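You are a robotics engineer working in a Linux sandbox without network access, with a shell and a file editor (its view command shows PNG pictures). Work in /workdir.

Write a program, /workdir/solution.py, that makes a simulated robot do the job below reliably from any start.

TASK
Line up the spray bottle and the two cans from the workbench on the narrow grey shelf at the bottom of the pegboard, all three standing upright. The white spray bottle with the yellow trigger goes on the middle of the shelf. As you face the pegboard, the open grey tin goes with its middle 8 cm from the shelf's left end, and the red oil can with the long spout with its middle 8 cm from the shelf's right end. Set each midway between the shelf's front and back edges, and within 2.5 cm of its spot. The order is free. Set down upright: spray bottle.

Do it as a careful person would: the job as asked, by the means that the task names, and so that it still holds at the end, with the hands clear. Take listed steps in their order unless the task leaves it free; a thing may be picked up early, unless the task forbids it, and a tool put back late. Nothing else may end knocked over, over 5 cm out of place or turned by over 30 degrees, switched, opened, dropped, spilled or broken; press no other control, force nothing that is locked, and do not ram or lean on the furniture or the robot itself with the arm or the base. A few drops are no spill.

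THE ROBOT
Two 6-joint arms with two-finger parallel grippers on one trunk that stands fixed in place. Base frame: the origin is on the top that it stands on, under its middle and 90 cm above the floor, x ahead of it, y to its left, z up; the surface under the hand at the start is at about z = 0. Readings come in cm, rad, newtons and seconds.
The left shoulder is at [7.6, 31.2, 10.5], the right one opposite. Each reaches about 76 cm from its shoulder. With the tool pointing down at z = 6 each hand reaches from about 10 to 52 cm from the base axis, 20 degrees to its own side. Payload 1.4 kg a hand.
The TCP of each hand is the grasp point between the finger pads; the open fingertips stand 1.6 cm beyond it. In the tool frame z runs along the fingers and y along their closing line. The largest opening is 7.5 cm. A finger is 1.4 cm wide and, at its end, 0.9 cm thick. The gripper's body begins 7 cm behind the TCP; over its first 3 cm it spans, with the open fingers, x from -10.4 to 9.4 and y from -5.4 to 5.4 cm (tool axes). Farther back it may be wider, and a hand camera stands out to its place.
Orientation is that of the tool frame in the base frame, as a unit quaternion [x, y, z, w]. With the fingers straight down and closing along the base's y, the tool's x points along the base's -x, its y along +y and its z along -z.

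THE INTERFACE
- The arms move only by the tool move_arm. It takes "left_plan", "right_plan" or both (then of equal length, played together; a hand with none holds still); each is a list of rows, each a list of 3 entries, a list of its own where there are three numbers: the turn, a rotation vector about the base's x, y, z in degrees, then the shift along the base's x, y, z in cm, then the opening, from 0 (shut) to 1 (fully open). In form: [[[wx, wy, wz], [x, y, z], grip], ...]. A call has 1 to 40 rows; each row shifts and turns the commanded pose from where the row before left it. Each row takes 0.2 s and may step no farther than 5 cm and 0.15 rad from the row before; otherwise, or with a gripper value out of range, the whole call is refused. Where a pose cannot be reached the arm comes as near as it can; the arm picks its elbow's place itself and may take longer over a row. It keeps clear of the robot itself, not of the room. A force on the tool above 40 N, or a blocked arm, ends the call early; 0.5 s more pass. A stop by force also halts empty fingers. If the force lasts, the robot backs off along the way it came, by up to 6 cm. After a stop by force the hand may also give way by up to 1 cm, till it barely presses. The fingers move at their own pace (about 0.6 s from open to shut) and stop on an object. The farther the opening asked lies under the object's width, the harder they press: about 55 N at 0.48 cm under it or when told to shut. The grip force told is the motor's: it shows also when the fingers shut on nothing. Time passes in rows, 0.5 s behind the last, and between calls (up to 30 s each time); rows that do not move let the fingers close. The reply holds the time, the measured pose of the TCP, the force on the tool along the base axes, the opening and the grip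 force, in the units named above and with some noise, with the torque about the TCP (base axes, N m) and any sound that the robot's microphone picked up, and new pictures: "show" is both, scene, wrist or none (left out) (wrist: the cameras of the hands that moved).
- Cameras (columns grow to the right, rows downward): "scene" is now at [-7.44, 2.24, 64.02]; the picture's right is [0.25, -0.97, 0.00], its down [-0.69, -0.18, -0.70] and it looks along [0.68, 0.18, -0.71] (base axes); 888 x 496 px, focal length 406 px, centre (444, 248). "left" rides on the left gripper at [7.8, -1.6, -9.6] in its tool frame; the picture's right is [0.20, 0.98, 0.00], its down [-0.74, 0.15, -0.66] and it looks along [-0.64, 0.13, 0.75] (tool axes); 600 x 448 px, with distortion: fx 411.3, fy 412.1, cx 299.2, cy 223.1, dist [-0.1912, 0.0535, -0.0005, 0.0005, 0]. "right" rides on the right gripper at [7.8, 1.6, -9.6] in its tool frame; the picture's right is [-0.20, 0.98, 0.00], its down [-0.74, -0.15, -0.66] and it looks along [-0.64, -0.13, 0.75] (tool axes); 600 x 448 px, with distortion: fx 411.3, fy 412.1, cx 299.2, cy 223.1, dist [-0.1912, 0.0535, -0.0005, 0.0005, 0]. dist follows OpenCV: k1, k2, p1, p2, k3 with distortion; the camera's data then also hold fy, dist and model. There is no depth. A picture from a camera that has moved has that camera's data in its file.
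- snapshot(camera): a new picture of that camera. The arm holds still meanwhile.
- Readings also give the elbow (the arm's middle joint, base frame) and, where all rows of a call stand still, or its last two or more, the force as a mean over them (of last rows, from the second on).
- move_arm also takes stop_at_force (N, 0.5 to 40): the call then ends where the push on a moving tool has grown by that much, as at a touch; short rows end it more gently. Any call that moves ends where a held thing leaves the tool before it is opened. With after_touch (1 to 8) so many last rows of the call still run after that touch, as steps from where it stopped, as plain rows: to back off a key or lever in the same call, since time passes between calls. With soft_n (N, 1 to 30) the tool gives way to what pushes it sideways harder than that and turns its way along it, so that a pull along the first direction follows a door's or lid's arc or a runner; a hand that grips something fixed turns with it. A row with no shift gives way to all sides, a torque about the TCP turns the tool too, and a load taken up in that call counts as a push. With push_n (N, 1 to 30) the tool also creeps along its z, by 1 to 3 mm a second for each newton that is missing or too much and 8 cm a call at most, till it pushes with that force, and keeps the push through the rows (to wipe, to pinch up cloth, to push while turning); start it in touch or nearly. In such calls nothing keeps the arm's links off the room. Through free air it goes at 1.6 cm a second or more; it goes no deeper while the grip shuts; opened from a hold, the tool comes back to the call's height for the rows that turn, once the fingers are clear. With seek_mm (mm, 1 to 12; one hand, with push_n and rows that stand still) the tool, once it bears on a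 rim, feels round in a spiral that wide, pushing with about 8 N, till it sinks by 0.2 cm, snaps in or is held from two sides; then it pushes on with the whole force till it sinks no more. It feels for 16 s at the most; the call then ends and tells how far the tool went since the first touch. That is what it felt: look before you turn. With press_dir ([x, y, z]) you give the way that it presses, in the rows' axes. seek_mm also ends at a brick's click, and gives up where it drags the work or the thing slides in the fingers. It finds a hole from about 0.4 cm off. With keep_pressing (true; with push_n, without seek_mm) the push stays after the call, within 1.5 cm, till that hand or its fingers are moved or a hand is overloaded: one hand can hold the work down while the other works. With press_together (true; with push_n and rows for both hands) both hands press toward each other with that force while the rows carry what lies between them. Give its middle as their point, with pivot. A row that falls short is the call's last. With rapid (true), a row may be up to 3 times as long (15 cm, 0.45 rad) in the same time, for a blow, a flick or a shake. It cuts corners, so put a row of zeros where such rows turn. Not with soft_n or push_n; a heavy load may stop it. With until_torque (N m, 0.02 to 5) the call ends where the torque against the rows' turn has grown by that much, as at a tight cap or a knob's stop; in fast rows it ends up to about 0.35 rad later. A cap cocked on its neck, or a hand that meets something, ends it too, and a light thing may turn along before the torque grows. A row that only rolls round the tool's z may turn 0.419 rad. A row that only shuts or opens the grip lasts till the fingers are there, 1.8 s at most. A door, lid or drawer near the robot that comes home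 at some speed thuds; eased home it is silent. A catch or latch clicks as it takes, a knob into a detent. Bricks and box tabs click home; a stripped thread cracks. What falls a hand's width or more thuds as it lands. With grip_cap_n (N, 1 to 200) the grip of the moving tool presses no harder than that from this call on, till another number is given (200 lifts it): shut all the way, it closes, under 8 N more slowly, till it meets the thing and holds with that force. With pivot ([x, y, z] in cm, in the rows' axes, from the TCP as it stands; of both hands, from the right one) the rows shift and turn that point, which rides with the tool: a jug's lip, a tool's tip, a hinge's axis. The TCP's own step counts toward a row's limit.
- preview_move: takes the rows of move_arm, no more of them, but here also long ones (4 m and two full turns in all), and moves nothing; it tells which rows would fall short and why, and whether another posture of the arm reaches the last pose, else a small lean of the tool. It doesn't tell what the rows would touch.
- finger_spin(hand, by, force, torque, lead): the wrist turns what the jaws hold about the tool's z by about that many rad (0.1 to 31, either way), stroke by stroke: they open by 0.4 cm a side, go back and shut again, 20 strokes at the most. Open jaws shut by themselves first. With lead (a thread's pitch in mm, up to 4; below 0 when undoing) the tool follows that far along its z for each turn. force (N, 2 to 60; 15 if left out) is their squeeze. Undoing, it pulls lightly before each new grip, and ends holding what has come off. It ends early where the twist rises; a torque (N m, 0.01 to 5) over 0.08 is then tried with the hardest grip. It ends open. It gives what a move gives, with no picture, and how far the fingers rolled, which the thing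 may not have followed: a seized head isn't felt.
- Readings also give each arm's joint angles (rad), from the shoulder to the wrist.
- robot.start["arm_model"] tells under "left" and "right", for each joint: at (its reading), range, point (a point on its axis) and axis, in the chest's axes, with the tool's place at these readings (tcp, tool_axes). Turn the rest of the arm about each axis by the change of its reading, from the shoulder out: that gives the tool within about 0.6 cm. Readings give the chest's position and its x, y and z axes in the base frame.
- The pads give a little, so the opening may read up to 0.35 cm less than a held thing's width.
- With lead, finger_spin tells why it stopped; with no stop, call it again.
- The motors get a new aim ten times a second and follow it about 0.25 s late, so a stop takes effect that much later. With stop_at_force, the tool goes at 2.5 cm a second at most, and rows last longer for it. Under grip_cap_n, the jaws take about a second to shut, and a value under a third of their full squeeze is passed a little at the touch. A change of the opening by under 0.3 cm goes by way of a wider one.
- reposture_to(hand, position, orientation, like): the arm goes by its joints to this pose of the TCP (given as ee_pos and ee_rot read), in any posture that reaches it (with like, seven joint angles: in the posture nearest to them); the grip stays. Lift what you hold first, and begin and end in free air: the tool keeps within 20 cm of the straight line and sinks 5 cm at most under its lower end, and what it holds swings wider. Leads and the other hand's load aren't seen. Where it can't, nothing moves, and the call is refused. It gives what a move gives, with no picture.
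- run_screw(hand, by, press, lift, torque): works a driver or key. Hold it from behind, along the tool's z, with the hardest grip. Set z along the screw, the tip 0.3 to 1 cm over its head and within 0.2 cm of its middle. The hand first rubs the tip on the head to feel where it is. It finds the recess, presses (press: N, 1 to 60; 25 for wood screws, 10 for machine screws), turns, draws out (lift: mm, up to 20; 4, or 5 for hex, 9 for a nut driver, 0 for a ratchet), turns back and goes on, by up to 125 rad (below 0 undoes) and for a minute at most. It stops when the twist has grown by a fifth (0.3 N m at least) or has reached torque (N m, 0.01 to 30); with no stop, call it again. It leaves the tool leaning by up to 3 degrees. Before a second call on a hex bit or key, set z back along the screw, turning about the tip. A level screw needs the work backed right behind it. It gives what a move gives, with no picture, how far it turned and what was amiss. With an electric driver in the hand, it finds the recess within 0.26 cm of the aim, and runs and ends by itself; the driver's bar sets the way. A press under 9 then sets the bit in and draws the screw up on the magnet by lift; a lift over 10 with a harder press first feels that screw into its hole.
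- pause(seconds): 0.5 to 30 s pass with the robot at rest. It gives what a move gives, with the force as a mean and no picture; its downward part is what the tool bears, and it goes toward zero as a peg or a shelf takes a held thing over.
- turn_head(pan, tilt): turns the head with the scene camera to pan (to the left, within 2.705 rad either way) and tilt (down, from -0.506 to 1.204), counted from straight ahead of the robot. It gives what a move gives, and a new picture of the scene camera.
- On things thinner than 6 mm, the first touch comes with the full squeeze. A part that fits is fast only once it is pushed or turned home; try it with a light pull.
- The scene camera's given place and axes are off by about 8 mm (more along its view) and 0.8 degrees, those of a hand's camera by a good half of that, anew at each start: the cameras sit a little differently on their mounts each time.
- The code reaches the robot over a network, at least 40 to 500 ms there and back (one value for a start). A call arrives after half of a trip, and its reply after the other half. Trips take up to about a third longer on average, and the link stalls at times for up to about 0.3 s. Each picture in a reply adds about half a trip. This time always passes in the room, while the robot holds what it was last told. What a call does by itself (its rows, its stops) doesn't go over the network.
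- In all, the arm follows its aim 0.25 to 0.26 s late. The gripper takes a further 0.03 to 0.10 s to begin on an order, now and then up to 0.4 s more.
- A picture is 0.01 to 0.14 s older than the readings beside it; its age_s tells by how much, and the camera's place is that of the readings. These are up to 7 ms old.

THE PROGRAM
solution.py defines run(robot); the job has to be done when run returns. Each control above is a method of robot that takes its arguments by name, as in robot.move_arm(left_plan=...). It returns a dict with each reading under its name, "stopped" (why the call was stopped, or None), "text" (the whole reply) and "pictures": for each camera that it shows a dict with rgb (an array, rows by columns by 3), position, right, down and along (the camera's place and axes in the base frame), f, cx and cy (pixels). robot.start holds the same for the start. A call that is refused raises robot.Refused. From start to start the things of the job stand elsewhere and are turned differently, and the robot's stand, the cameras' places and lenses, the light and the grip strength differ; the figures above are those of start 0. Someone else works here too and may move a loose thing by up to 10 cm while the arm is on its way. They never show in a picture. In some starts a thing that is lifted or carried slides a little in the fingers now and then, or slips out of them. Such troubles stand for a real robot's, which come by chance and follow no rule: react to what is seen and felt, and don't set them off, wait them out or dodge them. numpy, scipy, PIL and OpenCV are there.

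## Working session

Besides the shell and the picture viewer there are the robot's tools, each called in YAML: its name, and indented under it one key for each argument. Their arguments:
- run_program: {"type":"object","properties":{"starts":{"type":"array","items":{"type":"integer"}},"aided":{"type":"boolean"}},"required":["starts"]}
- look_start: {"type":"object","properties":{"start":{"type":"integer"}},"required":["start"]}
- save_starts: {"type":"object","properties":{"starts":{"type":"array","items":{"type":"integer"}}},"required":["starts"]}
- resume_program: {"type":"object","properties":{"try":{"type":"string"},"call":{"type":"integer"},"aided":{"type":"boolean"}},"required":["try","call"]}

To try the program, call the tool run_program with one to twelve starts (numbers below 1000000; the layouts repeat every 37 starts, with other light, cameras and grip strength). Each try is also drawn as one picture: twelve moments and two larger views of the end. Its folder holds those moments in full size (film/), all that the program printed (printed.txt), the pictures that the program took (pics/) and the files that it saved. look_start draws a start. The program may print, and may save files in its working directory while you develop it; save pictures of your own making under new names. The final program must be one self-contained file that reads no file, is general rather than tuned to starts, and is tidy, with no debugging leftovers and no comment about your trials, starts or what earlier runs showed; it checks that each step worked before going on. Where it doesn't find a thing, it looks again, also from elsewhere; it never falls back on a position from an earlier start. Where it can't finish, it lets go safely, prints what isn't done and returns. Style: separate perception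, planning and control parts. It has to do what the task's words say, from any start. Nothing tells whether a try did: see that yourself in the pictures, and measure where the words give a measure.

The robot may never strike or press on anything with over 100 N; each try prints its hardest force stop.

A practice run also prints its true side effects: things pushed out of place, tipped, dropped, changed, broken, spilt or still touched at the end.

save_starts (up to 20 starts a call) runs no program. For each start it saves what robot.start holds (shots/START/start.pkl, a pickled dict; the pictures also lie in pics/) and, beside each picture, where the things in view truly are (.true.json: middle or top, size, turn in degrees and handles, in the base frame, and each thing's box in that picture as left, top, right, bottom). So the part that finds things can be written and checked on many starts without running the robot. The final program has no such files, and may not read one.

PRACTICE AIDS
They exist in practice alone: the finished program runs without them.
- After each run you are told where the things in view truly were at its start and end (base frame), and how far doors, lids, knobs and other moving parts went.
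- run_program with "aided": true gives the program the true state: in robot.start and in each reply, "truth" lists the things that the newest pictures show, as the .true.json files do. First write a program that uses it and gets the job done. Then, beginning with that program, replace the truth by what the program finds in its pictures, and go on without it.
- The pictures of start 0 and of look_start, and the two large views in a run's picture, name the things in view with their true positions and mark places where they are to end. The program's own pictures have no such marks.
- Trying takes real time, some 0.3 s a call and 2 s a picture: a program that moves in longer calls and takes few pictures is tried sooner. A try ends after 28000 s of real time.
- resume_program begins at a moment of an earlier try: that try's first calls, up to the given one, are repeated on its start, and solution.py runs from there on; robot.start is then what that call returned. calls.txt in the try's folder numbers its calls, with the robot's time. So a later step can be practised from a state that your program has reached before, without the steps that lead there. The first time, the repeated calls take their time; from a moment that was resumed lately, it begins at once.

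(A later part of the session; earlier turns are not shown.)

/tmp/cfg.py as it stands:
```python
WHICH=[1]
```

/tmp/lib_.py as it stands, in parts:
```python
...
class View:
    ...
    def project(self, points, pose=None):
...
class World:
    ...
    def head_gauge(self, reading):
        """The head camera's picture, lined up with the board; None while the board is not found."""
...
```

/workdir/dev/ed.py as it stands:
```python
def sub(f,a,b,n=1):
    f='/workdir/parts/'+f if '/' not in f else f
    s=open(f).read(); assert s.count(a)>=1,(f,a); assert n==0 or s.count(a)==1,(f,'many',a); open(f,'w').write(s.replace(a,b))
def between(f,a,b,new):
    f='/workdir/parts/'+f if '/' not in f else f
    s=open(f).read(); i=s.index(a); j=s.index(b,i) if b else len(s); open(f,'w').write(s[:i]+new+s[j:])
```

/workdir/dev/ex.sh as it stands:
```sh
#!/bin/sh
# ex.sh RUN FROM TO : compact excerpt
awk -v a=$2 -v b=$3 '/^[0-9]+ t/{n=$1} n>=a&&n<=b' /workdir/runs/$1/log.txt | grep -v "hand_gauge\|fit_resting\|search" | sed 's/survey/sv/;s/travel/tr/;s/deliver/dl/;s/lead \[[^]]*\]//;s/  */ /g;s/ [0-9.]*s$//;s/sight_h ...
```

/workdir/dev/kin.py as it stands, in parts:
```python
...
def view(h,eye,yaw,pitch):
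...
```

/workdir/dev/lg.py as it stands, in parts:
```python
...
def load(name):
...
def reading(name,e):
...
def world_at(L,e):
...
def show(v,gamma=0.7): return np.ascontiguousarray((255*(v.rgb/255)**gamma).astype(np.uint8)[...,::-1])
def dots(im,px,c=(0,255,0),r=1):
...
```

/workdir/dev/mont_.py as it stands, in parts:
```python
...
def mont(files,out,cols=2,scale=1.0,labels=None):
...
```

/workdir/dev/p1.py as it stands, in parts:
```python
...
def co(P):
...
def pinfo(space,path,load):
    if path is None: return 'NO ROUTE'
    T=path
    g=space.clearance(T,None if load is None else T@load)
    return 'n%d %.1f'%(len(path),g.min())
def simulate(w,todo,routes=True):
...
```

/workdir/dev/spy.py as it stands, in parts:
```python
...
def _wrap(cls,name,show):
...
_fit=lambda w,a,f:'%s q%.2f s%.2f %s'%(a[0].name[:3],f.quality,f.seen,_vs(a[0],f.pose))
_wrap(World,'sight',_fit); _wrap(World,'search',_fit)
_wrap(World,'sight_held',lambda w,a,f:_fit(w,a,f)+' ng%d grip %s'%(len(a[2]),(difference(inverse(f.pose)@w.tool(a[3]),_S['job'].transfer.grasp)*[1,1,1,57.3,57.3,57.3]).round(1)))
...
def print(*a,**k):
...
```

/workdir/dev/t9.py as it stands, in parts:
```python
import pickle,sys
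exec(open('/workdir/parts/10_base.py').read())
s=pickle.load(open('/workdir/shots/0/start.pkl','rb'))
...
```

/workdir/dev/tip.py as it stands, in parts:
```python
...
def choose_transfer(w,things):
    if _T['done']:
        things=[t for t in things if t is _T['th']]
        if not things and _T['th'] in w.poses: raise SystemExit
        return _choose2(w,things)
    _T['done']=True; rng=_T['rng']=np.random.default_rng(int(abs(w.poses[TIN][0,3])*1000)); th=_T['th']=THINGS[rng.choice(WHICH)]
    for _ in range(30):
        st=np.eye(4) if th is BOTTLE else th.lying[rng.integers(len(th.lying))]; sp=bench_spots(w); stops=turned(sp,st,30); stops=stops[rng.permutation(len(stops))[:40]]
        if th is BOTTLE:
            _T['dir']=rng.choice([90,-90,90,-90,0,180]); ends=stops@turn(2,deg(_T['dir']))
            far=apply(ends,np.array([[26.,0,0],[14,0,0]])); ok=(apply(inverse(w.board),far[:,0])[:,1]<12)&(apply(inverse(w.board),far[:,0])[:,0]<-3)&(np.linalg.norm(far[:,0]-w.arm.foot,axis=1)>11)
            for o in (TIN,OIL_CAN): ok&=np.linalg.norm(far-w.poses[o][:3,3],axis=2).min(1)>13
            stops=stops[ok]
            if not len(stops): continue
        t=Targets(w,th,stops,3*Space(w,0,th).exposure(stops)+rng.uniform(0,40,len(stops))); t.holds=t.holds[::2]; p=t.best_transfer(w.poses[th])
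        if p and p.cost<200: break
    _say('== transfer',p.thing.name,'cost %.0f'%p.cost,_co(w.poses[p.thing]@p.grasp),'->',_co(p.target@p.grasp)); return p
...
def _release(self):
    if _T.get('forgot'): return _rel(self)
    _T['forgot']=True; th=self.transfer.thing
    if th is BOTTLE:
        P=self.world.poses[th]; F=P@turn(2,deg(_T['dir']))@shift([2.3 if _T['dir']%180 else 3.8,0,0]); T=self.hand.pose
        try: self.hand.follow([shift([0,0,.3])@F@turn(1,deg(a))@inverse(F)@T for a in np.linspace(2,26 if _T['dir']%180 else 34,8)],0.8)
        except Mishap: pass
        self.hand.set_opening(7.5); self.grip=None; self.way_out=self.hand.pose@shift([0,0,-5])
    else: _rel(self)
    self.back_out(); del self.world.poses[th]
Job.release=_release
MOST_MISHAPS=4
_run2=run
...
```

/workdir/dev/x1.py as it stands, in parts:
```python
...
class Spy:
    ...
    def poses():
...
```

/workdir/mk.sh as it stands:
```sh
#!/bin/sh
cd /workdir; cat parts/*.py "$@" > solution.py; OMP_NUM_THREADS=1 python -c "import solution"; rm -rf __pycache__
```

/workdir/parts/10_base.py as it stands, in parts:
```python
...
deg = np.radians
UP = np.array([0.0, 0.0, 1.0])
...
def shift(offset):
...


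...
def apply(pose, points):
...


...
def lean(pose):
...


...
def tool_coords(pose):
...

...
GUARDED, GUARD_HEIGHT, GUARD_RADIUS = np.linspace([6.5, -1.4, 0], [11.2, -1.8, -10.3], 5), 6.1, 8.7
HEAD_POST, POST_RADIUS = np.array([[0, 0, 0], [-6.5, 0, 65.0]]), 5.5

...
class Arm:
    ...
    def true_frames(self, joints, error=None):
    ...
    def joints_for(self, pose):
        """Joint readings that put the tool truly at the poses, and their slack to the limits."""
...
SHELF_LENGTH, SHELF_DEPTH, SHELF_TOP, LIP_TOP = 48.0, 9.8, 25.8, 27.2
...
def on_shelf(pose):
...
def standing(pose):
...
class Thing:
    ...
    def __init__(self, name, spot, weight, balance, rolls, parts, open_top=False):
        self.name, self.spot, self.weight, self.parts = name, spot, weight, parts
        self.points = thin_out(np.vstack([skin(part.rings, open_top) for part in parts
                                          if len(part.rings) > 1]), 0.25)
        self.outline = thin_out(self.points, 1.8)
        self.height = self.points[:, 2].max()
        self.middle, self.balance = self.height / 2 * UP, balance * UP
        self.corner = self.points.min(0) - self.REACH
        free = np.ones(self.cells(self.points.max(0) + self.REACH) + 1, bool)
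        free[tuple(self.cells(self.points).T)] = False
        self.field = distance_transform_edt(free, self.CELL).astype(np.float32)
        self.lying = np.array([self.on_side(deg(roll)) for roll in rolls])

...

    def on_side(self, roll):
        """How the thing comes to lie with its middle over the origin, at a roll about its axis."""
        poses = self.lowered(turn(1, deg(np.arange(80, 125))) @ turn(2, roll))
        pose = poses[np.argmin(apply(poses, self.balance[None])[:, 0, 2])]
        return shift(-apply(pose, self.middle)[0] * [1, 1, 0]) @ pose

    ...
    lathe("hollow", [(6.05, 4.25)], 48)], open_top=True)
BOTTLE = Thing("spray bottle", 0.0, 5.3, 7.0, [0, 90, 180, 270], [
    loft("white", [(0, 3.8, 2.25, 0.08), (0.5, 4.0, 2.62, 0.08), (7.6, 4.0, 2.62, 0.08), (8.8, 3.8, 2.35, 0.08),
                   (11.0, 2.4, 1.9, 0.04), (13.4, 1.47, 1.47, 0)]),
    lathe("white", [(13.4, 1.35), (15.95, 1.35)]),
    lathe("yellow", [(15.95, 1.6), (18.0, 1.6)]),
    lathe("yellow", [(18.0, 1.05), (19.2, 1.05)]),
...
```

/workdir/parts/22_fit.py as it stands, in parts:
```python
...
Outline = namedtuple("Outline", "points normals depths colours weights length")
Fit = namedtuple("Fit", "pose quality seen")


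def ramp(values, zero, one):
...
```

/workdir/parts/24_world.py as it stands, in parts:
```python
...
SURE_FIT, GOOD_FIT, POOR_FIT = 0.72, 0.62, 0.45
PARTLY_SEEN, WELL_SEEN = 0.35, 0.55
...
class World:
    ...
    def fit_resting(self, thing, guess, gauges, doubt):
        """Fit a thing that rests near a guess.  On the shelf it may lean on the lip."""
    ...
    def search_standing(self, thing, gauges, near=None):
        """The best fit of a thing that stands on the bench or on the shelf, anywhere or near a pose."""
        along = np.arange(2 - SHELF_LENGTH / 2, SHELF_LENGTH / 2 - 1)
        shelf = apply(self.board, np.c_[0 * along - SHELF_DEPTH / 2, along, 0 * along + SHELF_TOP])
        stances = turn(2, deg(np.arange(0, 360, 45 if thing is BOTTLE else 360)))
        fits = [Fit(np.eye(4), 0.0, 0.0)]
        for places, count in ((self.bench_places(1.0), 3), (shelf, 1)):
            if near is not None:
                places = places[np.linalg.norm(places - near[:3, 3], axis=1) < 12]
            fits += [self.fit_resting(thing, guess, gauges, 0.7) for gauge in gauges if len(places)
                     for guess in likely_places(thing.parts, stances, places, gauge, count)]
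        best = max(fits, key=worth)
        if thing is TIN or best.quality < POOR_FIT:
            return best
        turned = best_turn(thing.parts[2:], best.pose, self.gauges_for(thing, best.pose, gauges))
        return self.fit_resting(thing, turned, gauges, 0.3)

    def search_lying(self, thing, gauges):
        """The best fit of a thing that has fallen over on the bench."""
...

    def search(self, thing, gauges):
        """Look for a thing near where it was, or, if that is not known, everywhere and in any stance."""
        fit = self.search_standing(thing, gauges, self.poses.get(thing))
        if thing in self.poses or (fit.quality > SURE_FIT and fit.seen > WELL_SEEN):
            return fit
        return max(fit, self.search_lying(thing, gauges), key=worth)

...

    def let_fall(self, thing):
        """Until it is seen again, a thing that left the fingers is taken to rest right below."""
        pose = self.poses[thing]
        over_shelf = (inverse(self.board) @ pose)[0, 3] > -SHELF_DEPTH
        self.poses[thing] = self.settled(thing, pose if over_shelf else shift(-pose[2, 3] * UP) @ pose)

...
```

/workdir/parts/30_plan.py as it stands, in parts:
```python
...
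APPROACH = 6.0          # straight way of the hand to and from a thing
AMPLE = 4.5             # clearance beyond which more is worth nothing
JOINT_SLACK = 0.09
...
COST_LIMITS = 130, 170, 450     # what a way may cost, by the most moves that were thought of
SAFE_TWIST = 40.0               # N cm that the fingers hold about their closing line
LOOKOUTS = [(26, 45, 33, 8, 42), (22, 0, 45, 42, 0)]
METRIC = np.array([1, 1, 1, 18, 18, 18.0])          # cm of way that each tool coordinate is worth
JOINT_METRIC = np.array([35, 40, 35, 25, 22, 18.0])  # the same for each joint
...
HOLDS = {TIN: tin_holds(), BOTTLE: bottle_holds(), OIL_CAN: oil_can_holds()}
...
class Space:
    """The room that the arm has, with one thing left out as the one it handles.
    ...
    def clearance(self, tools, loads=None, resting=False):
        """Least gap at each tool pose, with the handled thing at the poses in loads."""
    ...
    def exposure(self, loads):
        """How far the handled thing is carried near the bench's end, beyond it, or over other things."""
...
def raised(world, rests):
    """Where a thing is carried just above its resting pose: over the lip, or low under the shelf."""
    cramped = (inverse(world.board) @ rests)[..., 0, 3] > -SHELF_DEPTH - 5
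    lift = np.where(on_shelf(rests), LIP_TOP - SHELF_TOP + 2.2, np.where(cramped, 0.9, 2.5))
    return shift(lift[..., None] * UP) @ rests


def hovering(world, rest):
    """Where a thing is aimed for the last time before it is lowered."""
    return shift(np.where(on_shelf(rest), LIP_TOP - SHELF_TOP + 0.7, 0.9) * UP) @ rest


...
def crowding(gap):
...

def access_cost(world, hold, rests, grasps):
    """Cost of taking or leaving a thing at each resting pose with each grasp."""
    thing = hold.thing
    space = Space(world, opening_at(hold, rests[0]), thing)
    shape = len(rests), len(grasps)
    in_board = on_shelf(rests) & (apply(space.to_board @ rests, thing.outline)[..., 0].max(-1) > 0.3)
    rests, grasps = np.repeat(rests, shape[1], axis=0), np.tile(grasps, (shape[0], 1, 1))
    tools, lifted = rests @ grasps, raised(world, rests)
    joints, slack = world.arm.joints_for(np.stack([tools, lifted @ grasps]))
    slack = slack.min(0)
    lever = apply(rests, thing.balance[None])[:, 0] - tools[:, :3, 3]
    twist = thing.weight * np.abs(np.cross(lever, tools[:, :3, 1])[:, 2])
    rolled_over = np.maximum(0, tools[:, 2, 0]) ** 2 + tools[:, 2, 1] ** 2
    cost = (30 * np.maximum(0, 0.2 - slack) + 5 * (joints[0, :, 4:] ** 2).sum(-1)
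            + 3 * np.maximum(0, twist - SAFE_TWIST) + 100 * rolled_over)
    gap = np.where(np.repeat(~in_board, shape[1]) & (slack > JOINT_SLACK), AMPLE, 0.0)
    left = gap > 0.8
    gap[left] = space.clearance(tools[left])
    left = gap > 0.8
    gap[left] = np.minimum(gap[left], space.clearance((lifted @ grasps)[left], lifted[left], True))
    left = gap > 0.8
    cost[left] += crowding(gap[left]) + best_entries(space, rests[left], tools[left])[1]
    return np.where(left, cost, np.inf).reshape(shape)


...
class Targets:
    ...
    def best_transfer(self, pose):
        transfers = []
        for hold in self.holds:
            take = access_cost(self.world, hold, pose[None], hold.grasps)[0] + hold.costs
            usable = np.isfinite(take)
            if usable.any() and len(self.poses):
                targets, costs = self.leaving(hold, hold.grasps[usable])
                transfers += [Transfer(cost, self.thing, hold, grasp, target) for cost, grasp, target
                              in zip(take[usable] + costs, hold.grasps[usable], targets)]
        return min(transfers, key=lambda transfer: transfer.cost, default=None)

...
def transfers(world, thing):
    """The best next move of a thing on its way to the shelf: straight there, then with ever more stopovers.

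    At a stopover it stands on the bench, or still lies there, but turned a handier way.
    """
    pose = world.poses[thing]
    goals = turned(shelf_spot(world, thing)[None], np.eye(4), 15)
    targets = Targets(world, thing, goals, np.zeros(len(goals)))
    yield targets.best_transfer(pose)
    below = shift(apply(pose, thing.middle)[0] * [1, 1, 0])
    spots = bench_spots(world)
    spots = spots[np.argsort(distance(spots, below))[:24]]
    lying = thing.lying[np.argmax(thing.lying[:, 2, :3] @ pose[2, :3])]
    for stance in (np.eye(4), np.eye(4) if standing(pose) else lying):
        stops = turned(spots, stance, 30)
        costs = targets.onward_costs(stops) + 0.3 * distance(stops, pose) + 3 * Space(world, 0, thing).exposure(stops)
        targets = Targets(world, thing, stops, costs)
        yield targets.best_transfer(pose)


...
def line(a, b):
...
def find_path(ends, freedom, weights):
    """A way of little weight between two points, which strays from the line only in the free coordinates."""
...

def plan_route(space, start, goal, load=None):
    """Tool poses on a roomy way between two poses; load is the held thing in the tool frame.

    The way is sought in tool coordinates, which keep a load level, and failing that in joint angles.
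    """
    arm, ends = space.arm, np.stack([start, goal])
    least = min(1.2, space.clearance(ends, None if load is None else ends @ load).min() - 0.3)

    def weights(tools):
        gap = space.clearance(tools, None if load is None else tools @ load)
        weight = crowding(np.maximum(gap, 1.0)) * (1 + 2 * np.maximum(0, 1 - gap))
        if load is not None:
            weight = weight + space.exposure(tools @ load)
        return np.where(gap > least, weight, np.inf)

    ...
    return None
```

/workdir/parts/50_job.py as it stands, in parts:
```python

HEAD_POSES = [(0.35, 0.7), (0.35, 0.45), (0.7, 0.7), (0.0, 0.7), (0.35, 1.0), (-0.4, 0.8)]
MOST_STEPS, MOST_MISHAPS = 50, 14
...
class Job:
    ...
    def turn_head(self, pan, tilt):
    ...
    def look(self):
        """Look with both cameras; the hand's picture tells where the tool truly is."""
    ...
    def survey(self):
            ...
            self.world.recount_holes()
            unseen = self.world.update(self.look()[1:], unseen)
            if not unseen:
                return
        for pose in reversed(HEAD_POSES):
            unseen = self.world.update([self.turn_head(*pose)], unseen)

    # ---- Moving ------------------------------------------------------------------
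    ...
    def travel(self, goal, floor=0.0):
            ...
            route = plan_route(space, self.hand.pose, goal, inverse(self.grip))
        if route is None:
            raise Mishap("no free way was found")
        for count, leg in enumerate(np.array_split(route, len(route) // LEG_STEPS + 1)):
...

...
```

```bash
cd /workdir/dev && ./ex.sh 019_start1 113 126; echo; ./ex.sh 019_start8 64 73;  ./ex.sh 019_start8 94 115; echo; ./ex.sh 019_start19 84 101
```

```text
113 t302 advance/pick rows 7 [27.7 3.7 21.7 0.7 0. 9.9] w 7.5 F [ 0. 3. -2.] 
114  sight spr q0.84 s0.49 err [-0.19 0.03 -0.02] tilt 0.0/0 yaw -0 true [31.1, 3.9, 11.2]
115 t306 advance/pick rows 7 [30.7 3.8 21.1 0.4 0.1 10. ] w 7.5 F [ 1. 3. -2.] 
116  sight spr q0.81 s0.48 err [-0.13 0.02 -0.05] tilt 0.1/0 yaw -1 true [31.1, 3.9, 11.2]
117 t309 advance/pick rows 2 [30.8 3.8 21.1 0.5 0.1 10. ] w 2.39 F [-3. -2. 1.] 
118  H spr q0.82 s0.33 err [-0.21 0.17 -0.06] tilt 0.1/0 yaw -1 true [31.2, 3.8, 11.2] ng1 grip [ 0. 0. 0. 0. -0. 0.2]
119 t314 advance/pick rows 9 [30.8 3.6 23.3 0.5 0.7 10.3] w 2.39 F [ 0. 2. -7.] 
120  H spr q0.82 s0.32 err [-0.16 0.11 -0.08] tilt 0.9/1 yaw -1 true [31.1, 3.8, 13.4] ng2 grip [ 0. 0. 0. 0. -0. 0.2]
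121 t320 advance/dl/tr rows 10 [32.4 10.8 29.7 -2.6 1.1 10.3] w 2.39 F [-0. -1. -3.] 
122  H spr q0.68 s0.44 err [-0.01 0.1 -0.15] tilt 1.3/1 yaw -1 true [32.2, 11.0, 19.8] ng2 grip [ 0. 0. 0. 0. -0. 0.2]
123 t325 advance/dl/tr rows 10 [30.7 19. 37.4 -1.4 -2. 8.2] w 0.03 F [-1. -1. -2.] heard: thud
124 t326 advance/dl/tr rows 3 [30.7 19. 37.5 -1.3 -2.3 8.2] w 0.03 F [-1. -1. 0.] stopped in row 1 (left hand): the held thing left the tool; the comm
!! Looking again: a move ended early (stopped in row 1 (left hand): the held thing left the tool; the commanded pose is now the measured one).
125 !! Looking again: the spray bottle is not in the fingers.
126 t330 advance/sv/tr rows 8 [28.5 29.1 36.1 11. -1.9 19.4] w 0.03 F [ 1. 2. -3.] 

64 t172 advance/pick/tr rows 8 [ 6.9 10.8 9.1 -15.5 0.7 88.2] w 4.37 F [ 0. 2. -1.] 
65  sight spr q0.74 s0.65 err [-0.26 -0.55 0.01] tilt 91.6/95 yaw -0 true [10.2, 10.7, 2.2]
66 t178 advance/pick rows 4 [ 6.5 10.4 8.8 -16.3 -1. 88.2] w 4.37 F [ 2. -2. 1.] 
67 t180 advance/pick rows 6 [ 6.5 10.3 5.9 -15.9 -1.1 88.2] w 4.37 F [ 0. -0. 2.] 
68  sight spr q0.75 s0.65 err [-0.28 -0.48 -0.08] tilt 92.5/95 yaw 0 true [10.2, 10.7, 2.2]
69 t183 advance/pick rows 7 [ 6.4 10.4 2.9 -15.6 -3.1 88.3] w 4.43 F [-0. -2. 3.] 
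72 t187 advance/pick rows 3 [ 6.5 10.5 2.7 -15.8 -2.5 88.2] w 4.39 F [-0. 0. -1.] stopped in row 3 (left hand): the held thing left the tool; the comm
!! Looking again: a move ended early (stopped in row 3 (left hand): the held thing left the tool; the commanded pose is now the measured one).
73 t190 advance/sv/rise/back_out rows 11 [ 6.6 10.5 8.7 -16.1 -2.4 87.8] w 4.39 F [-1. 1. -2.] 
94 t242 advance/pick/tr rows 8 [ 7.1 11. 9. -16.7 1. 86.9] w 4.39 F [ 0. 1. -2.] 
95  sight spr q0.77 s0.63 err [-0.32 -0.43 0.3 ] tilt 94.3/95 yaw 0 true [10.5, 10.6, 2.2]
96 t248 advance/pick rows 4 [ 6.6 10.6 9. -16.8 -0.4 86. ] w 4.39 F [ 0. -3. 3.] 
97 t250 advance/pick rows 7 [ 6.9 10.5 6. -16.4 -0.5 85.8] w 4.39 F [-1. -1. 1.] 
99  sight spr q0.76 s0.67 err [-0.3 -0.44 0.08] tilt 93.4/95 yaw 0 true [10.5, 10.6, 2.2]
100 t255 advance/pick rows 7 [ 6.7 10.5 2.9 -16.7 -1.9 87. ] w 4.41 F [-1. -1. 3.] 
103  sight spr q0.69 s0.66 err [-0.17 -0.38 0.1 ] tilt 93.8/95 yaw 1 true [10.5, 10.6, 2.2]
104 t261 advance/pick rows 2 [ 6.9 10.4 2.8 -17.3 -2.1 86.2] w 3.77 F [-1. -2. 1.] 
105  H spr q0.74 s0.60 err [-0.24 -0.32 0.07] tilt 93.5/94 yaw 1 true [10.8, 10.5, 2.3] ng1 grip [ 0. -0.1 0.2 0.8 -0.9 0.2]
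106 t266 advance/pick rows 7 [ 6.9 10.6 5. -17.2 -1.9 86.9] w 2.85 F [-0. -1. -6.] 
108  H spr q0.73 s0.62 err [-0.2 -0.33 0.13] tilt 91.5/92 yaw 0 true [10.6, 10.5, 4.8] ng1 grip [ 0. -0.1 0.2 2.4 -0.7 0.3]
109 t272 advance/dl/tr rows 8 [12.6 11.7 7.7 -3.3 -1.8 86.7] w 2.75 F [-2. -1. -4.] 
110  H spr q0.84 s0.68 err [-0.06 -0.15 -0.11] tilt 72.1/73 yaw 1 true [16.5, 12.4, 5.6] ng1 grip [-0. 0.2 1.1 21.2 -0.6 1.6]
!! Looking again: the spray bottle has slid in the fingers.
111  H spr q0.85 s0.68 err [-0.06 -0.15 -0.1 ] tilt 72.1/73 yaw 1 true [16.5, 12.4, 5.6] ng1 grip [-0. 0.2 1.1 21.2 -0.6 1.6]
112 t279 advance/dl/tr rows 10 [18.5 11.4 11.2 12.3 -1.5 80.5] w 2.74 F [-0. 1. -6.] 
113  H spr q0.81 s0.68 err [ 0.1 -0.01 -0.04] tilt 72.4/72 yaw 1 true [22.0, 13.0, 9.0] ng1 grip [-0. 0.2 1.2 27.1 -0.7 1.4]
114 t285 advance/dl/tr rows 11 [23.8 7.9 7.5 27.4 -2.4 68.3] w 0.0 F [ 1. -3. 0.] stopped in row 10 (left hand): the held thing left the tool; the com
!! Looking again: a move ended early (stopped in row 10 (left hand): the held thing left the tool; the commanded pose is now the measured one).
115 !! Looking again: the spray bottle is not in the fingers.

84  sight spr q0.87 s0.52 err [-0.27 0.1 0.16] tilt 95.0/95 yaw -0 true [23.0, -6.0, 2.2]
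87 t207 advance/pick rows 6 [ 25.1 -8.8 5.8 -84.6 0.3 75.3] w 4.4 F [1. 0. 2.] 
88  sight spr q0.85 s0.34 err [-0.33 0.15 0.18] tilt 95.2/95 yaw -0 true [23.0, -6.0, 2.2]
89 t210 advance/pick rows 7 [ 25. -9.5 2.9 -84.7 0.3 75.2] w 4.4 F [1. 1. 1.] 
90  sight spr q0.71 s0.35 err [-0.37 0.09 0.12] tilt 94.8/95 yaw -0 true [23.0, -6.0, 2.2]
91 t212 advance/pick rows 2 [ 25.1 -9.5 2.8 -84.5 0.7 75.3] w 2.76 F [ 1. -0. 2.] 
92  H spr q0.72 s0.34 err [-0.29 0.11 0.12] tilt 94.8/95 yaw -0 true [22.9, -6.0, 2.2] ng1 grip [ 0. 0. -0.1 0.5 -0.5 -0.7]
93 t216 advance/pick rows 8 [ 25.2 -9.8 4.9 -84.5 0.9 74.6] w 2.76 F [ 0. 1. -6.] 
95  H spr q0.74 s0.25 err [-0.28 0.2 0.24] tilt 82.1/82 yaw -0 true [22.9, -6.2, 4.0] ng1 grip [ 0. -0.1 0.1 12.8 -0.5 -0.7]
96 t222 advance/dl/tr rows 10 [ 29.2 -5.1 8.7 -74.2 0.1 78.4] w 2.76 F [-2. 4. -7.] 
97  H spr q0.75 s0.22 err [-0.1 0.24 0.11] tilt 75.0/75 yaw 0 true [26.2, -2.1, 7.1] ng1 grip [ 0. -0.1 0.1 23.4 -0.4 -0.8]
!! Looking again: the spray bottle has slid in the fingers.
98  H spr q0.76 s0.22 err [-0.2 0.23 0.11] tilt 75.0/75 yaw 0 true [26.3, -2.1, 7.1] ng1 grip [ 0. -0.1 0.1 23.4 -0.4 -0.8]
99 t229 advance/dl/tr rows 9 [ 32.2 -0.7 7.3 -60.5 -1. 91.8] w 0.01 F [-0. -0. -0.] stopped in row 9 (left hand): the held thing left the tool; the co
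!! Looking again: a move ended early (stopped in row 9 (left hand): the held thing left the tool; the commanded pose is now the measured one).
100 101 t235 wind_up/sv/rise rows 21 [ 32.2 -0.7 26.6 -59.4 4.6 61.4] w 0.01 F [ 2. -3. 4.] 
```

```bash
cd /workdir/dev && cat > z8.py <<'EOF'
from lg import *
name=sys.argv[1]; L=load(name); ims=[]
for n in map(int,sys.argv[2:]):
    e=[x for x in L if x['n']>=n and 'scene' in x['reply']['pictures']][0]; r=reading(name,e); w=world_at(L,e); g=w.head_gauge(r)
    im=show(g.view); im[g.view.free<.5]=(im[g.view.free<.5]*[1,.6,.6]).astype(np.uint8); ims.append(im); print(e['n'],e['tag'])
mont(ims,'/workdir/v/a.png',3,0.55)
EOF
grep -n "turn_head\|both" ../runs/019_start1/log.txt | awk -F: '{print $2}' | awk '$1>126&&$1<146{print $1,$3}' | tr '\n' ';'; OMP_NUM_THREADS=1 python z8.py 019_start1 130 137 138 139 140 143
```

```text
127 advance/survey/travel/watch/look;129 advance/survey/travel/watch/look;131 advance/survey/look;133 advance/survey/travel/watch/look;135 advance/survey/travel/watch/look;137 advance/survey/look;138 advance/survey/turn_head;139 advance/survey/turn_head;140 advance/survey/turn_head;141 advance/survey/turn_head;142 advance/survey/turn_head;143 advance/survey/turn_head;145 wind_up/survey/travel/watch/look;131 advance/survey/look
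137 advance/survey/look
138 advance/survey/turn_head
139 advance/survey/turn_head
140 advance/survey/turn_head
143 advance/survey/turn_head
```

View /workdir/v/a.png

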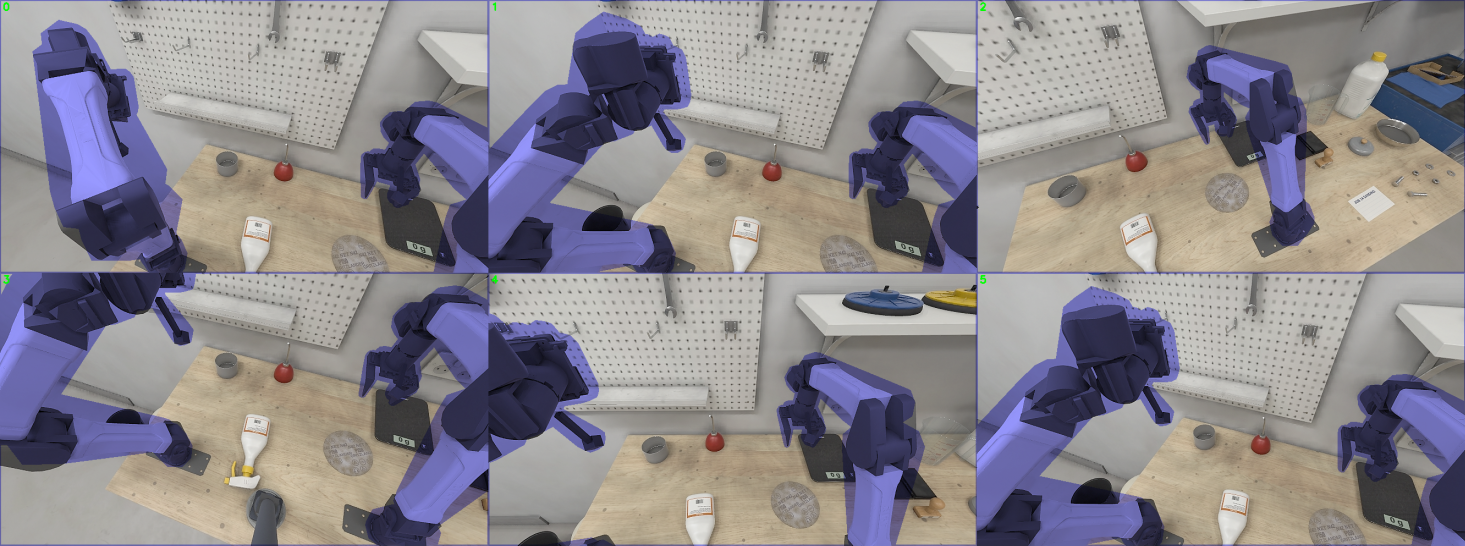

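```bash
cd /workdir/dev && cat > /tmp/e.py <<'EOF'
from ed import *
sub('10_base.py','"spray bottle", 0.0, 5.3, 7.0,','"spray bottle", 0.0, 5.3, 8.3,')
f='30_plan.py'
sub(f,'''AMPLE = 4.5 ''','''DRAG_HEIGHT = 0.3       # a thing that lies is lifted no more, so that the bench bears its foot
AMPLE = 4.5 ''')
sub(f,'''    return shift(lift[..., None] * UP) @ rests
''','''    return shift(np.where(standing(rests), lift, DRAG_HEIGHT)[..., None] * UP) @ rests
''')
sub(f,'''    return shift(np.where(on_shelf(rest), LIP_TOP - SHELF_TOP + 0.7, 0.9) * UP) @ rest
''','''    lift = LIP_TOP - SHELF_TOP + 0.7 if on_shelf(rest) else 0.9 if standing(rest) else DRAG_HEIGHT
    return shift(lift * UP) @ rest
''')
sub(f,'''def access_cost(world, hold, rests, grasps):
    """Cost of taking or leaving a thing at each resting pose with each grasp."""''','''def access_cost(world, hold, rests, grasps, there=False):
    """Cost of taking or leaving a thing at each resting pose with each grasp.

    The thing needs room of its own only if it is not there already.
    """''')
sub(f,'''    in_board = on_shelf(rests) & (''','''    in_board = on_shelf(rests) & (not there) & (''')
sub(f,'space.clearance((lifted @ grasps)[left], lifted[left], True))','space.clearance((lifted @ grasps)[left], None if there else lifted[left], True))')
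sub(f,'take = access_cost(self.world, hold, pose[None], hold.grasps)[0]','take = access_cost(self.world, hold, pose[None], hold.grasps, there=True)[0]')
sub(f,'''    yield targets.best_transfer(pose)
    below''','''    yield targets.best_transfer(pose) if standing(pose) else None
    below''')
between(f,'def plan_route(',None,'''def dragging(thing, tools, load):
    """The tool poses, lowered so that the load stays down on the bench for as long as it leans far."""
    lowest = apply(tools @ load, thing.points[::8])[..., 2].min(-1)
    height = np.maximum(DRAG_HEIGHT, lowest * ramp(lean(tools @ load), deg(45), deg(20)))
    return shift((height - lowest)[:, None] * UP) @ tools


def plan_route(space, start, goal, load=None):
    """Tool poses on a roomy way between two poses; load is the held thing in the tool frame.

    The way is sought in tool coordinates, which keep a load level, and failing that in joint angles.
    """
    arm, ends = space.arm, np.stack([start, goal])
    drags = load is not None and not standing(start @ load)

    def gaps(tools):
        return space.clearance(tools, None if load is None else tools @ load, resting=drags)

    least = min(1.2, gaps(ends).min() - 0.3)

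    def weights(tools):
        gap = gaps(tools)
        weight = crowding(np.maximum(gap, 1.0)) * (1 + 2 * np.maximum(0, 1 - gap))
        if load is not None:
            weight = weight + space.exposure(tools @ load)
        return np.where(gap > least, weight, np.inf)

    def by_way_of(coords, metric, freedom, poses_at):
        def tools(points):
            return dragging(space.handled, poses_at(points / metric), load) if drags else poses_at(points / metric)

        path = find_path(coords * metric, freedom, lambda points: weights(tools(points)))
        return [] if path is None else list(tools(np.vstack([line(a, b)[1:] for a, b in zip(path, path[1:])])))

    return (by_way_of(tool_coords(ends), METRIC, [1, 1, 1, 1, 0, load is None or drags], tool_pose)
            or by_way_of(arm.joints_for(ends)[0], JOINT_METRIC, 1, lambda joints: arm.true_frames(joints)[-1]))
''')
f='50_job.py'
sub(f,'''        if route is None:
            raise''','''        if not route:
            raise''')
sub(f,'''            unseen = self.world.update(self.look()[1:], unseen)
            if not unseen:
                return
        for pose in reversed(HEAD_POSES):
            unseen = self.world.update([self.turn_head(*pose)], unseen)
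''','''            unseen = self.world.update(self.look()[1:], unseen, thorough=True)
            if not unseen:
                return
        for pose in HEAD_POSES[1:]:
            unseen = self.world.update([self.turn_head(*pose)], unseen, thorough=True)
            if not unseen:
                break
        self.turn_head(*HEAD_POSES[0])
''')
sub(f,'HEAD_POSES = [(0.35, 0.7), (0.35, 0.45), (0.7, 0.7), (0.0, 0.7), (0.35, 1.0), (-0.4, 0.8)]','HEAD_POSES = [(0.35, 0.7), (0.35, 1.1), (0.35, 0.45), (0.7, 0.7), (0.0, 0.7), (-0.4, 0.8)]')
f='24_world.py'
between(f,'    def search(self, thing','    def let_fall(','''    def fits(self, thing, gauges, thorough):
        """Fits of a thing by ever wider searches: near where it was, anywhere, and fallen over."""
        if thing in self.poses:
            yield self.search_standing(thing, gauges, self.poses[thing])
        if thorough:
            yield self.search_standing(thing, gauges)
            yield self.search_lying(thing, gauges)

    def search(self, thing, gauges, thorough):
        best = NO_FIT
        for fit in self.fits(thing, gauges, thorough):
            best = max(best, fit, key=worth)
            if best.quality > SURE_FIT and best.seen > WELL_SEEN:
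                break
        return best

    def update(self, gauges, things, thorough=False):
        """Confirm, correct or look for each of the things.  Gives those that were not seen."""
        unseen = []
        for thing in things:
            fit = self.fit_resting(thing, self.poses[thing], gauges, 0.4) if thing in self.poses else NO_FIT
            if fit.seen < PARTLY_SEEN or fit.quality < GOOD_FIT:
                gone = fit.seen > PARTLY_SEEN and fit.quality < POOR_FIT
                fit = self.search(thing, gauges, thorough)
                if fit.seen < WELL_SEEN or fit.quality < GOOD_FIT:
                    unseen.append(thing)
                    if gone:
                        del self.poses[thing]
                    continue
            self.poses[thing] = fit.pose
        return unseen

''')
sub(f,'fits = [Fit(np.eye(4), 0.0, 0.0)]','fits = [NO_FIT]')
sub('22_fit.py','''Fit = namedtuple("Fit", "pose quality seen")
''','''Fit = namedtuple("Fit", "pose quality seen")
NO_FIT = Fit(np.eye(4), 0.0, 0.0)
''')
sub('/workdir/dev/p1.py',"    if path is None: return 'NO ROUTE'\n    T=path","    if not path: return 'NO ROUTE'\n    T=np.array(path)")
sub('/workdir/dev/p1.py',"g=space.clearance(T,None if load is None else T@load)","g=space.clearance(T,None if load is None else T@load,load is not None and not standing(T[0]@load))")
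EOF
PYTHONPATH=. python /tmp/e.py && cat > p6.py <<'EOF'
from lg import *
from p1 import simulate
print([(np.degrees(lean(P)).round(),apply(P,BOTTLE.middle)[0,2].round(1)) for P in BOTTLE.lying])
for name,n in (('016_start29',144),('016_start32',147),('019_start1',139),('019_start10',66),('019_start8',124),('019_start12',78)):
    L=load(name); e=[x for x in L if x['n']<=n and 'scene' in x['reply']['pictures']][-1]; r=reading(name,e); w=world_at(L,e); g=w.head_gauge(r); w.poses.pop(BOTTLE,None)
    f=w.search_lying(BOTTLE,[g]); w.poses[BOTTLE]=f.pose
    print(name,np.round(f[1:],2),apply(f.pose,[[-.8,0,11.15]]),np.degrees(lean(f.pose)).round(),e['truth']['degreaser spray bottle']['centre']); print(*simulate(w,[BOTTLE]),sep='\n')
EOF
OMP_NUM_THREADS=1 python p6.py | sed 's/  */ /g'
```

```text
[(np.float64(90.0), np.float64(4.0)), (np.float64(95.0), np.float64(2.3)), (np.float64(85.0), np.float64(4.9)), (np.float64(95.0), np.float64(2.3))]
016_start29 [0.8 1. ] [[32. 40.3 2.1]] 101.0 [32.1, 40.9, 1.8]
 spr STG h1 157 1s [-0. 14.3 90. -0. ][ 86. -1. 101.][39. 22. 14. 30. 0. -0.] | n32 4.0 | n49 2.1 | n29 3.7 1s
 spr h0 58 0s [-0.8 21. -0. -0. ][-60. 0. -0.][52. 26. 47. -0. 0. -0.] | n36 3.4 | n33 2.9 | n37 2.4 1s
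016_start32 [0.8 1. ] [[14.7 16.3 4.1]] 85.0 [15.0, 16.1, 4.1]
 spr STG h1 120 1s [ 0.7 14.3 180. -0. ][-162. 0. 85.][ 39. 12. 14. -30. 0. -0.] | n77 3.2 | n49 4.6 | n35 4.8 0s
 spr h0 48 0s [ 0.4 21. 180. -0. ][-30. 0. -0.][52. 27. 47. 31. 0. -0.] | n36 2.9 | n37 2.6 | n38 2.6 1s
019_start1 [0.9 1. ] [[14.1 9.5 2.2]] 96.0 [14.2, 9.5, 2.3]
 STUCK ['spray bottle'] 2s
019_start10 [0.8 1. ] [[38.5 8.9 4.9]] 90.0 [38.7, 9.5, 4.9]
 STUCK ['spray bottle'] 2s
019_start8 [0.9 1. ] [[22. 10.9 2.3]] 95.0 [21.9, 10.9, 2.2]
 spr STG h1 136 0s [ -0. 14.3 -90. -0. ][-157. 0. 95.][ 35. 3. 14. -90. 0. -0.] | n68 4.0 | n44 2.5 | n47 4.9 1s
 spr h0 49 0s [-0.8 21. -0. -0. ][-0. 0. -0.][ 47. 22. 47. -15. 0. -0.] | n52 2.7 | n36 2.8 | n39 2.5 1s
019_start12 [0.9 1. ] [[25.1 29.3 2.3]] 95.0 [25.5, 28.3, 2.3]
 spr STG h1 146 0s [ -0. 14.3 -90. -0. ][-36. -2. 95.][39. 26. 14. 30. 0. -0.] | n36 2.8 | n48 2.4 | n26 5.1 1s
 spr h0 64 0s [ 0.4 21. 180. -0. ][-60. 0. -0.][52. 38. 47. 30. 0. -0.] | n36 3.1 | n41 2.6 | n34 2.6 1s
```

```bash
cd /workdir/dev && cat > /tmp/e.py <<'EOF'
from ed import *
f='30_plan.py'
between(f,'    lever = apply(rests, thing.balance','    gap = np.where(np.repeat','''    rolled_over = np.maximum(0, tools[:, 2, 0]) ** 2 + tools[:, 2, 1] ** 2
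    cost = 30 * np.maximum(0, 0.2 - slack) + 5 * (joints[0, :, 4:] ** 2).sum(-1) + 100 * rolled_over
''')
sub(f,'SAFE_TWIST = 40.0               # N cm that the fingers hold about their closing line\n','')
f='10_base.py'
sub(f,'''        self.middle, self.balance = self.height / 2 * UP, balance * UP
''','''        self.middle = self.height / 2 * UP
''')
sub(f,'self.on_side(deg(roll))','self.on_side(deg(roll), balance)')
sub(f,'def on_side(self, roll):','def on_side(self, roll, balance):')
sub(f,'apply(poses, self.balance[None])[:, 0, 2]','apply(poses, [balance * UP])[:, 0, 2]')
EOF
PYTHONPATH=. python /tmp/e.py && cat > p7.py <<'EOF'
from lg import *
from p1 import simulate
for name,n in (('019_start1',139),('019_start10',66)):
    L=load(name); e=[x for x in L if x['n']<=n and 'scene' in x['reply']['pictures']][-1]; r=reading(name,e); w=world_at(L,e); g=w.head_gauge(r); w.poses.pop(BOTTLE,None)
    f=w.search_lying(BOTTLE,[g]); P=w.poses[BOTTLE]=f.pose
    for k,h in enumerate(HOLDS[BOTTLE]):
        T=P@h.grasps; sp=Space(w,h.wide,BOTTLE); j,sl=w.arm.joints_for(T); gap=sp.clearance(T); c=access_cost(w,h,P[None],h.grasps,True)[0]
        for i in np.argsort(-gap)[:3]: print(name,k,co(T[i]),'slack %.2f gap %.1f cost %.0f'%(sl[i],gap[i],c[i]),np.degrees(j[i]).round())
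    print(*simulate(w,[BOTTLE]),sep='\n')
EOF
OMP_NUM_THREADS=1 python p7.py | sed 's/  */ /g'
```

```text
019_start1 0 [ 11.3 9. 2.1 152.2 80.3 105.3] slack -1.00 gap -10.0 cost inf [ -47. -204. 183. 125. 52. 108.]
019_start1 0 [ 11.3 9. 2.1 152.2 80.3 110.3] slack -1.00 gap -10.0 cost inf [ -61. -204. 180. 123. 34. 102.]
019_start1 0 [ 11.4 9. 2.1 152.2 80.3 115.3] slack -2.05 gap -10.0 cost inf [ -79. -205. 179. 123. 11. 98.]
019_start1 1 [ 10.7 8.2 2.6 -173. 0.1 65.6] slack 0.25 gap 0.6 cost inf [-73. -5. 131. 56. 23. 103.]
019_start1 1 [ 11.1 8.5 2.6 5.5 -15. 74.2] slack 0.51 gap 0.4 cost inf [-78. -23. 146. 38. -16. -82.]
019_start1 1 [ 11.2 8.5 2.6 5.5 -15. 64.2] slack 0.46 gap -0.0 cost inf [-88. -22. 145. 41. -28. -92.]
019_start1 2 [ 4.3 9.5 1.3 96.4 84.4 170.6] slack -2.61 gap -10.0 cost inf [-149. -237. 174. 153. -57. 96.]
019_start1 2 [ 4.3 9.5 1.3 96.4 84.4 -179.4] slack -1.78 gap -10.0 cost inf [-153. 104. 173. -190. -71. 98.]
019_start1 2 [ 4.3 9.5 1.3 96.4 84.4 -169.4] slack -1.55 gap -10.0 cost inf [-153. 89. 170. -177. -81. 103.]
 STUCK ['spray bottle'] 2s
019_start10 0 [ 39.9 6.5 4.8 -56.6 8.5 79.8] slack 0.61 gap -1.2 cost inf [-38. 29. 84. 53. -7. 18.]
019_start10 0 [ 43.9 0.7 4.9 -56.6 0.5 79.8] slack 0.29 gap -1.5 cost inf [-38. 51. 47. 72. 1. 17.]
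019_start10 0 [ 40. 6.6 4.8 -56.6 0.5 79.8] slack 0.52 gap -1.7 cost inf [-35. 32. 79. 58. 1. 20.]
019_start10 1 [ 39.7 5.7 4.1 99.1 89.4 -85.7] slack -0.01 gap -2.5 cost inf [-60. 49. 127. -89. -74. 90.]
019_start10 1 [ 39.7 5.8 4.1 99.1 89.4 -75.7] slack 0.04 gap -3.3 cost inf [-60. 51. 119. -86. -84. 92.]
019_start10 1 [ 40.9 6.3 3.7 123.8 -60.5 -119.5] slack -1.00 gap -10.0 cost inf [-15. 114. 15. 211. 61. 141.]
019_start10 2 [ 43.8 0.8 7.3 -56.6 0.5 79.8] slack 0.18 gap -1.3 cost inf [-38. 52. 40. 78. 1. 17.]
019_start10 2 [ 43.8 0.7 6.1 -56.6 0.5 79.8] slack 0.24 gap -1.3 cost inf [-38. 51. 44. 74. 1. 17.]
019_start10 2 [ 43.8 0.7 6.1 -56.6 0.5 99.8] slack -1.00 gap -10.0 cost inf [-40. 70. 14. 104. -6. 15.]
 STUCK ['spray bottle'] 2s
```

```bash
cd /workdir/dev && cat > z9.py <<'EOF'
from lg import *
name='019_start1'; L=load(name); ims=[]
for n in (139,):
    e=[x for x in L if x['n']>=n and 'scene' in x['reply']['pictures']][0]; r=reading(name,e); w=world_at(L,e); g=w.head_gauge(r)
    im=cv2.resize(show(g.view)[296:,250:650],None,fx=3,fy=3,interpolation=cv2.INTER_CUBIC); a=np.linspace(0,6.28,40)
    for z,R,c in ((0,5.5,(0,255,0)),(0,3.5,(0,0,255)),(10,2,(255,0,0)),(20,2,(255,255,0))):
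        dots(im,(g.view.project(np.c_[R*np.cos(a)-z*.1,R*np.sin(a),0*a+z])-[250,296])*3+1,c)
    ims.append(im)
mont(ims,'/workdir/v/a.png',1,0.9)
EOF
OMP_NUM_THREADS=1 python z9.py
```

```text
(no output)
```

View /workdir/v/a.png

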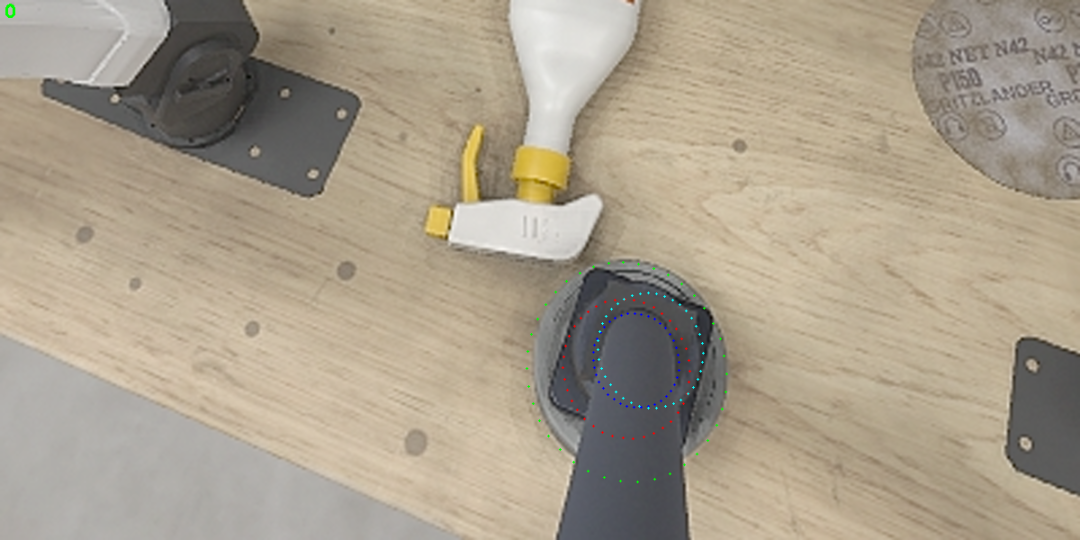

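```bash
cd /workdir/dev && cat > /tmp/e.py <<'EOF'
from ed import *
sub('10_base.py','[-6.5, 0, 65.0]]), 5.5','[-6.5, 0, 65.0]]), 3.5')
sub('/workdir/dev/tip.py',"    if _T['done']:\n","    if _T.get('forgot'):\n")
sub('/workdir/dev/tip.py',"shift([0,0,.3])@F","shift([0,0,.8])@F")
sub('/workdir/dev/tip.py',"MOST_MISHAPS=4","MOST_MISHAPS=7")
sub('/workdir/dev/spy.py',"_wrap(World,'search',_fit)","_wrap(World,'search',lambda w,a,f:_fit(w,a,f) if a[2] or f.quality>.6 and f.seen>.5 else '')")
EOF
PYTHONPATH=. python /tmp/e.py && OMP_NUM_THREADS=1 python p7.py | grep -A3 "^019_start1 2" | tail -3 | sed 's/  */ /g';  ../mk.sh dev/spy.py dev/tip.py /tmp/cfg.py
```

```text
 spr LIE h1 213 2s [ -0. 14.5 -90. -20. ][-173. 0. 76.][ 31. 6. 3. -30. -0. 75.] | n79 3.2 | n50 1.9 | n40 3.8 1s
 spr STG h1 124 1s [ -0. 14.3 -90. -0. ][-30. -0. 95.][ 31. 1. 14. -90. 0. -0.] | n52 4.0 | n32 2.6 | n50 5.0 0s
 spr h0 50 0s [-0.8 21. -0. 10. ][-0. 0. 10.][47. 32. 47. -0. 0. 10.] | n53 2.7 | n41 2.9 | n32 2.4 1s
```

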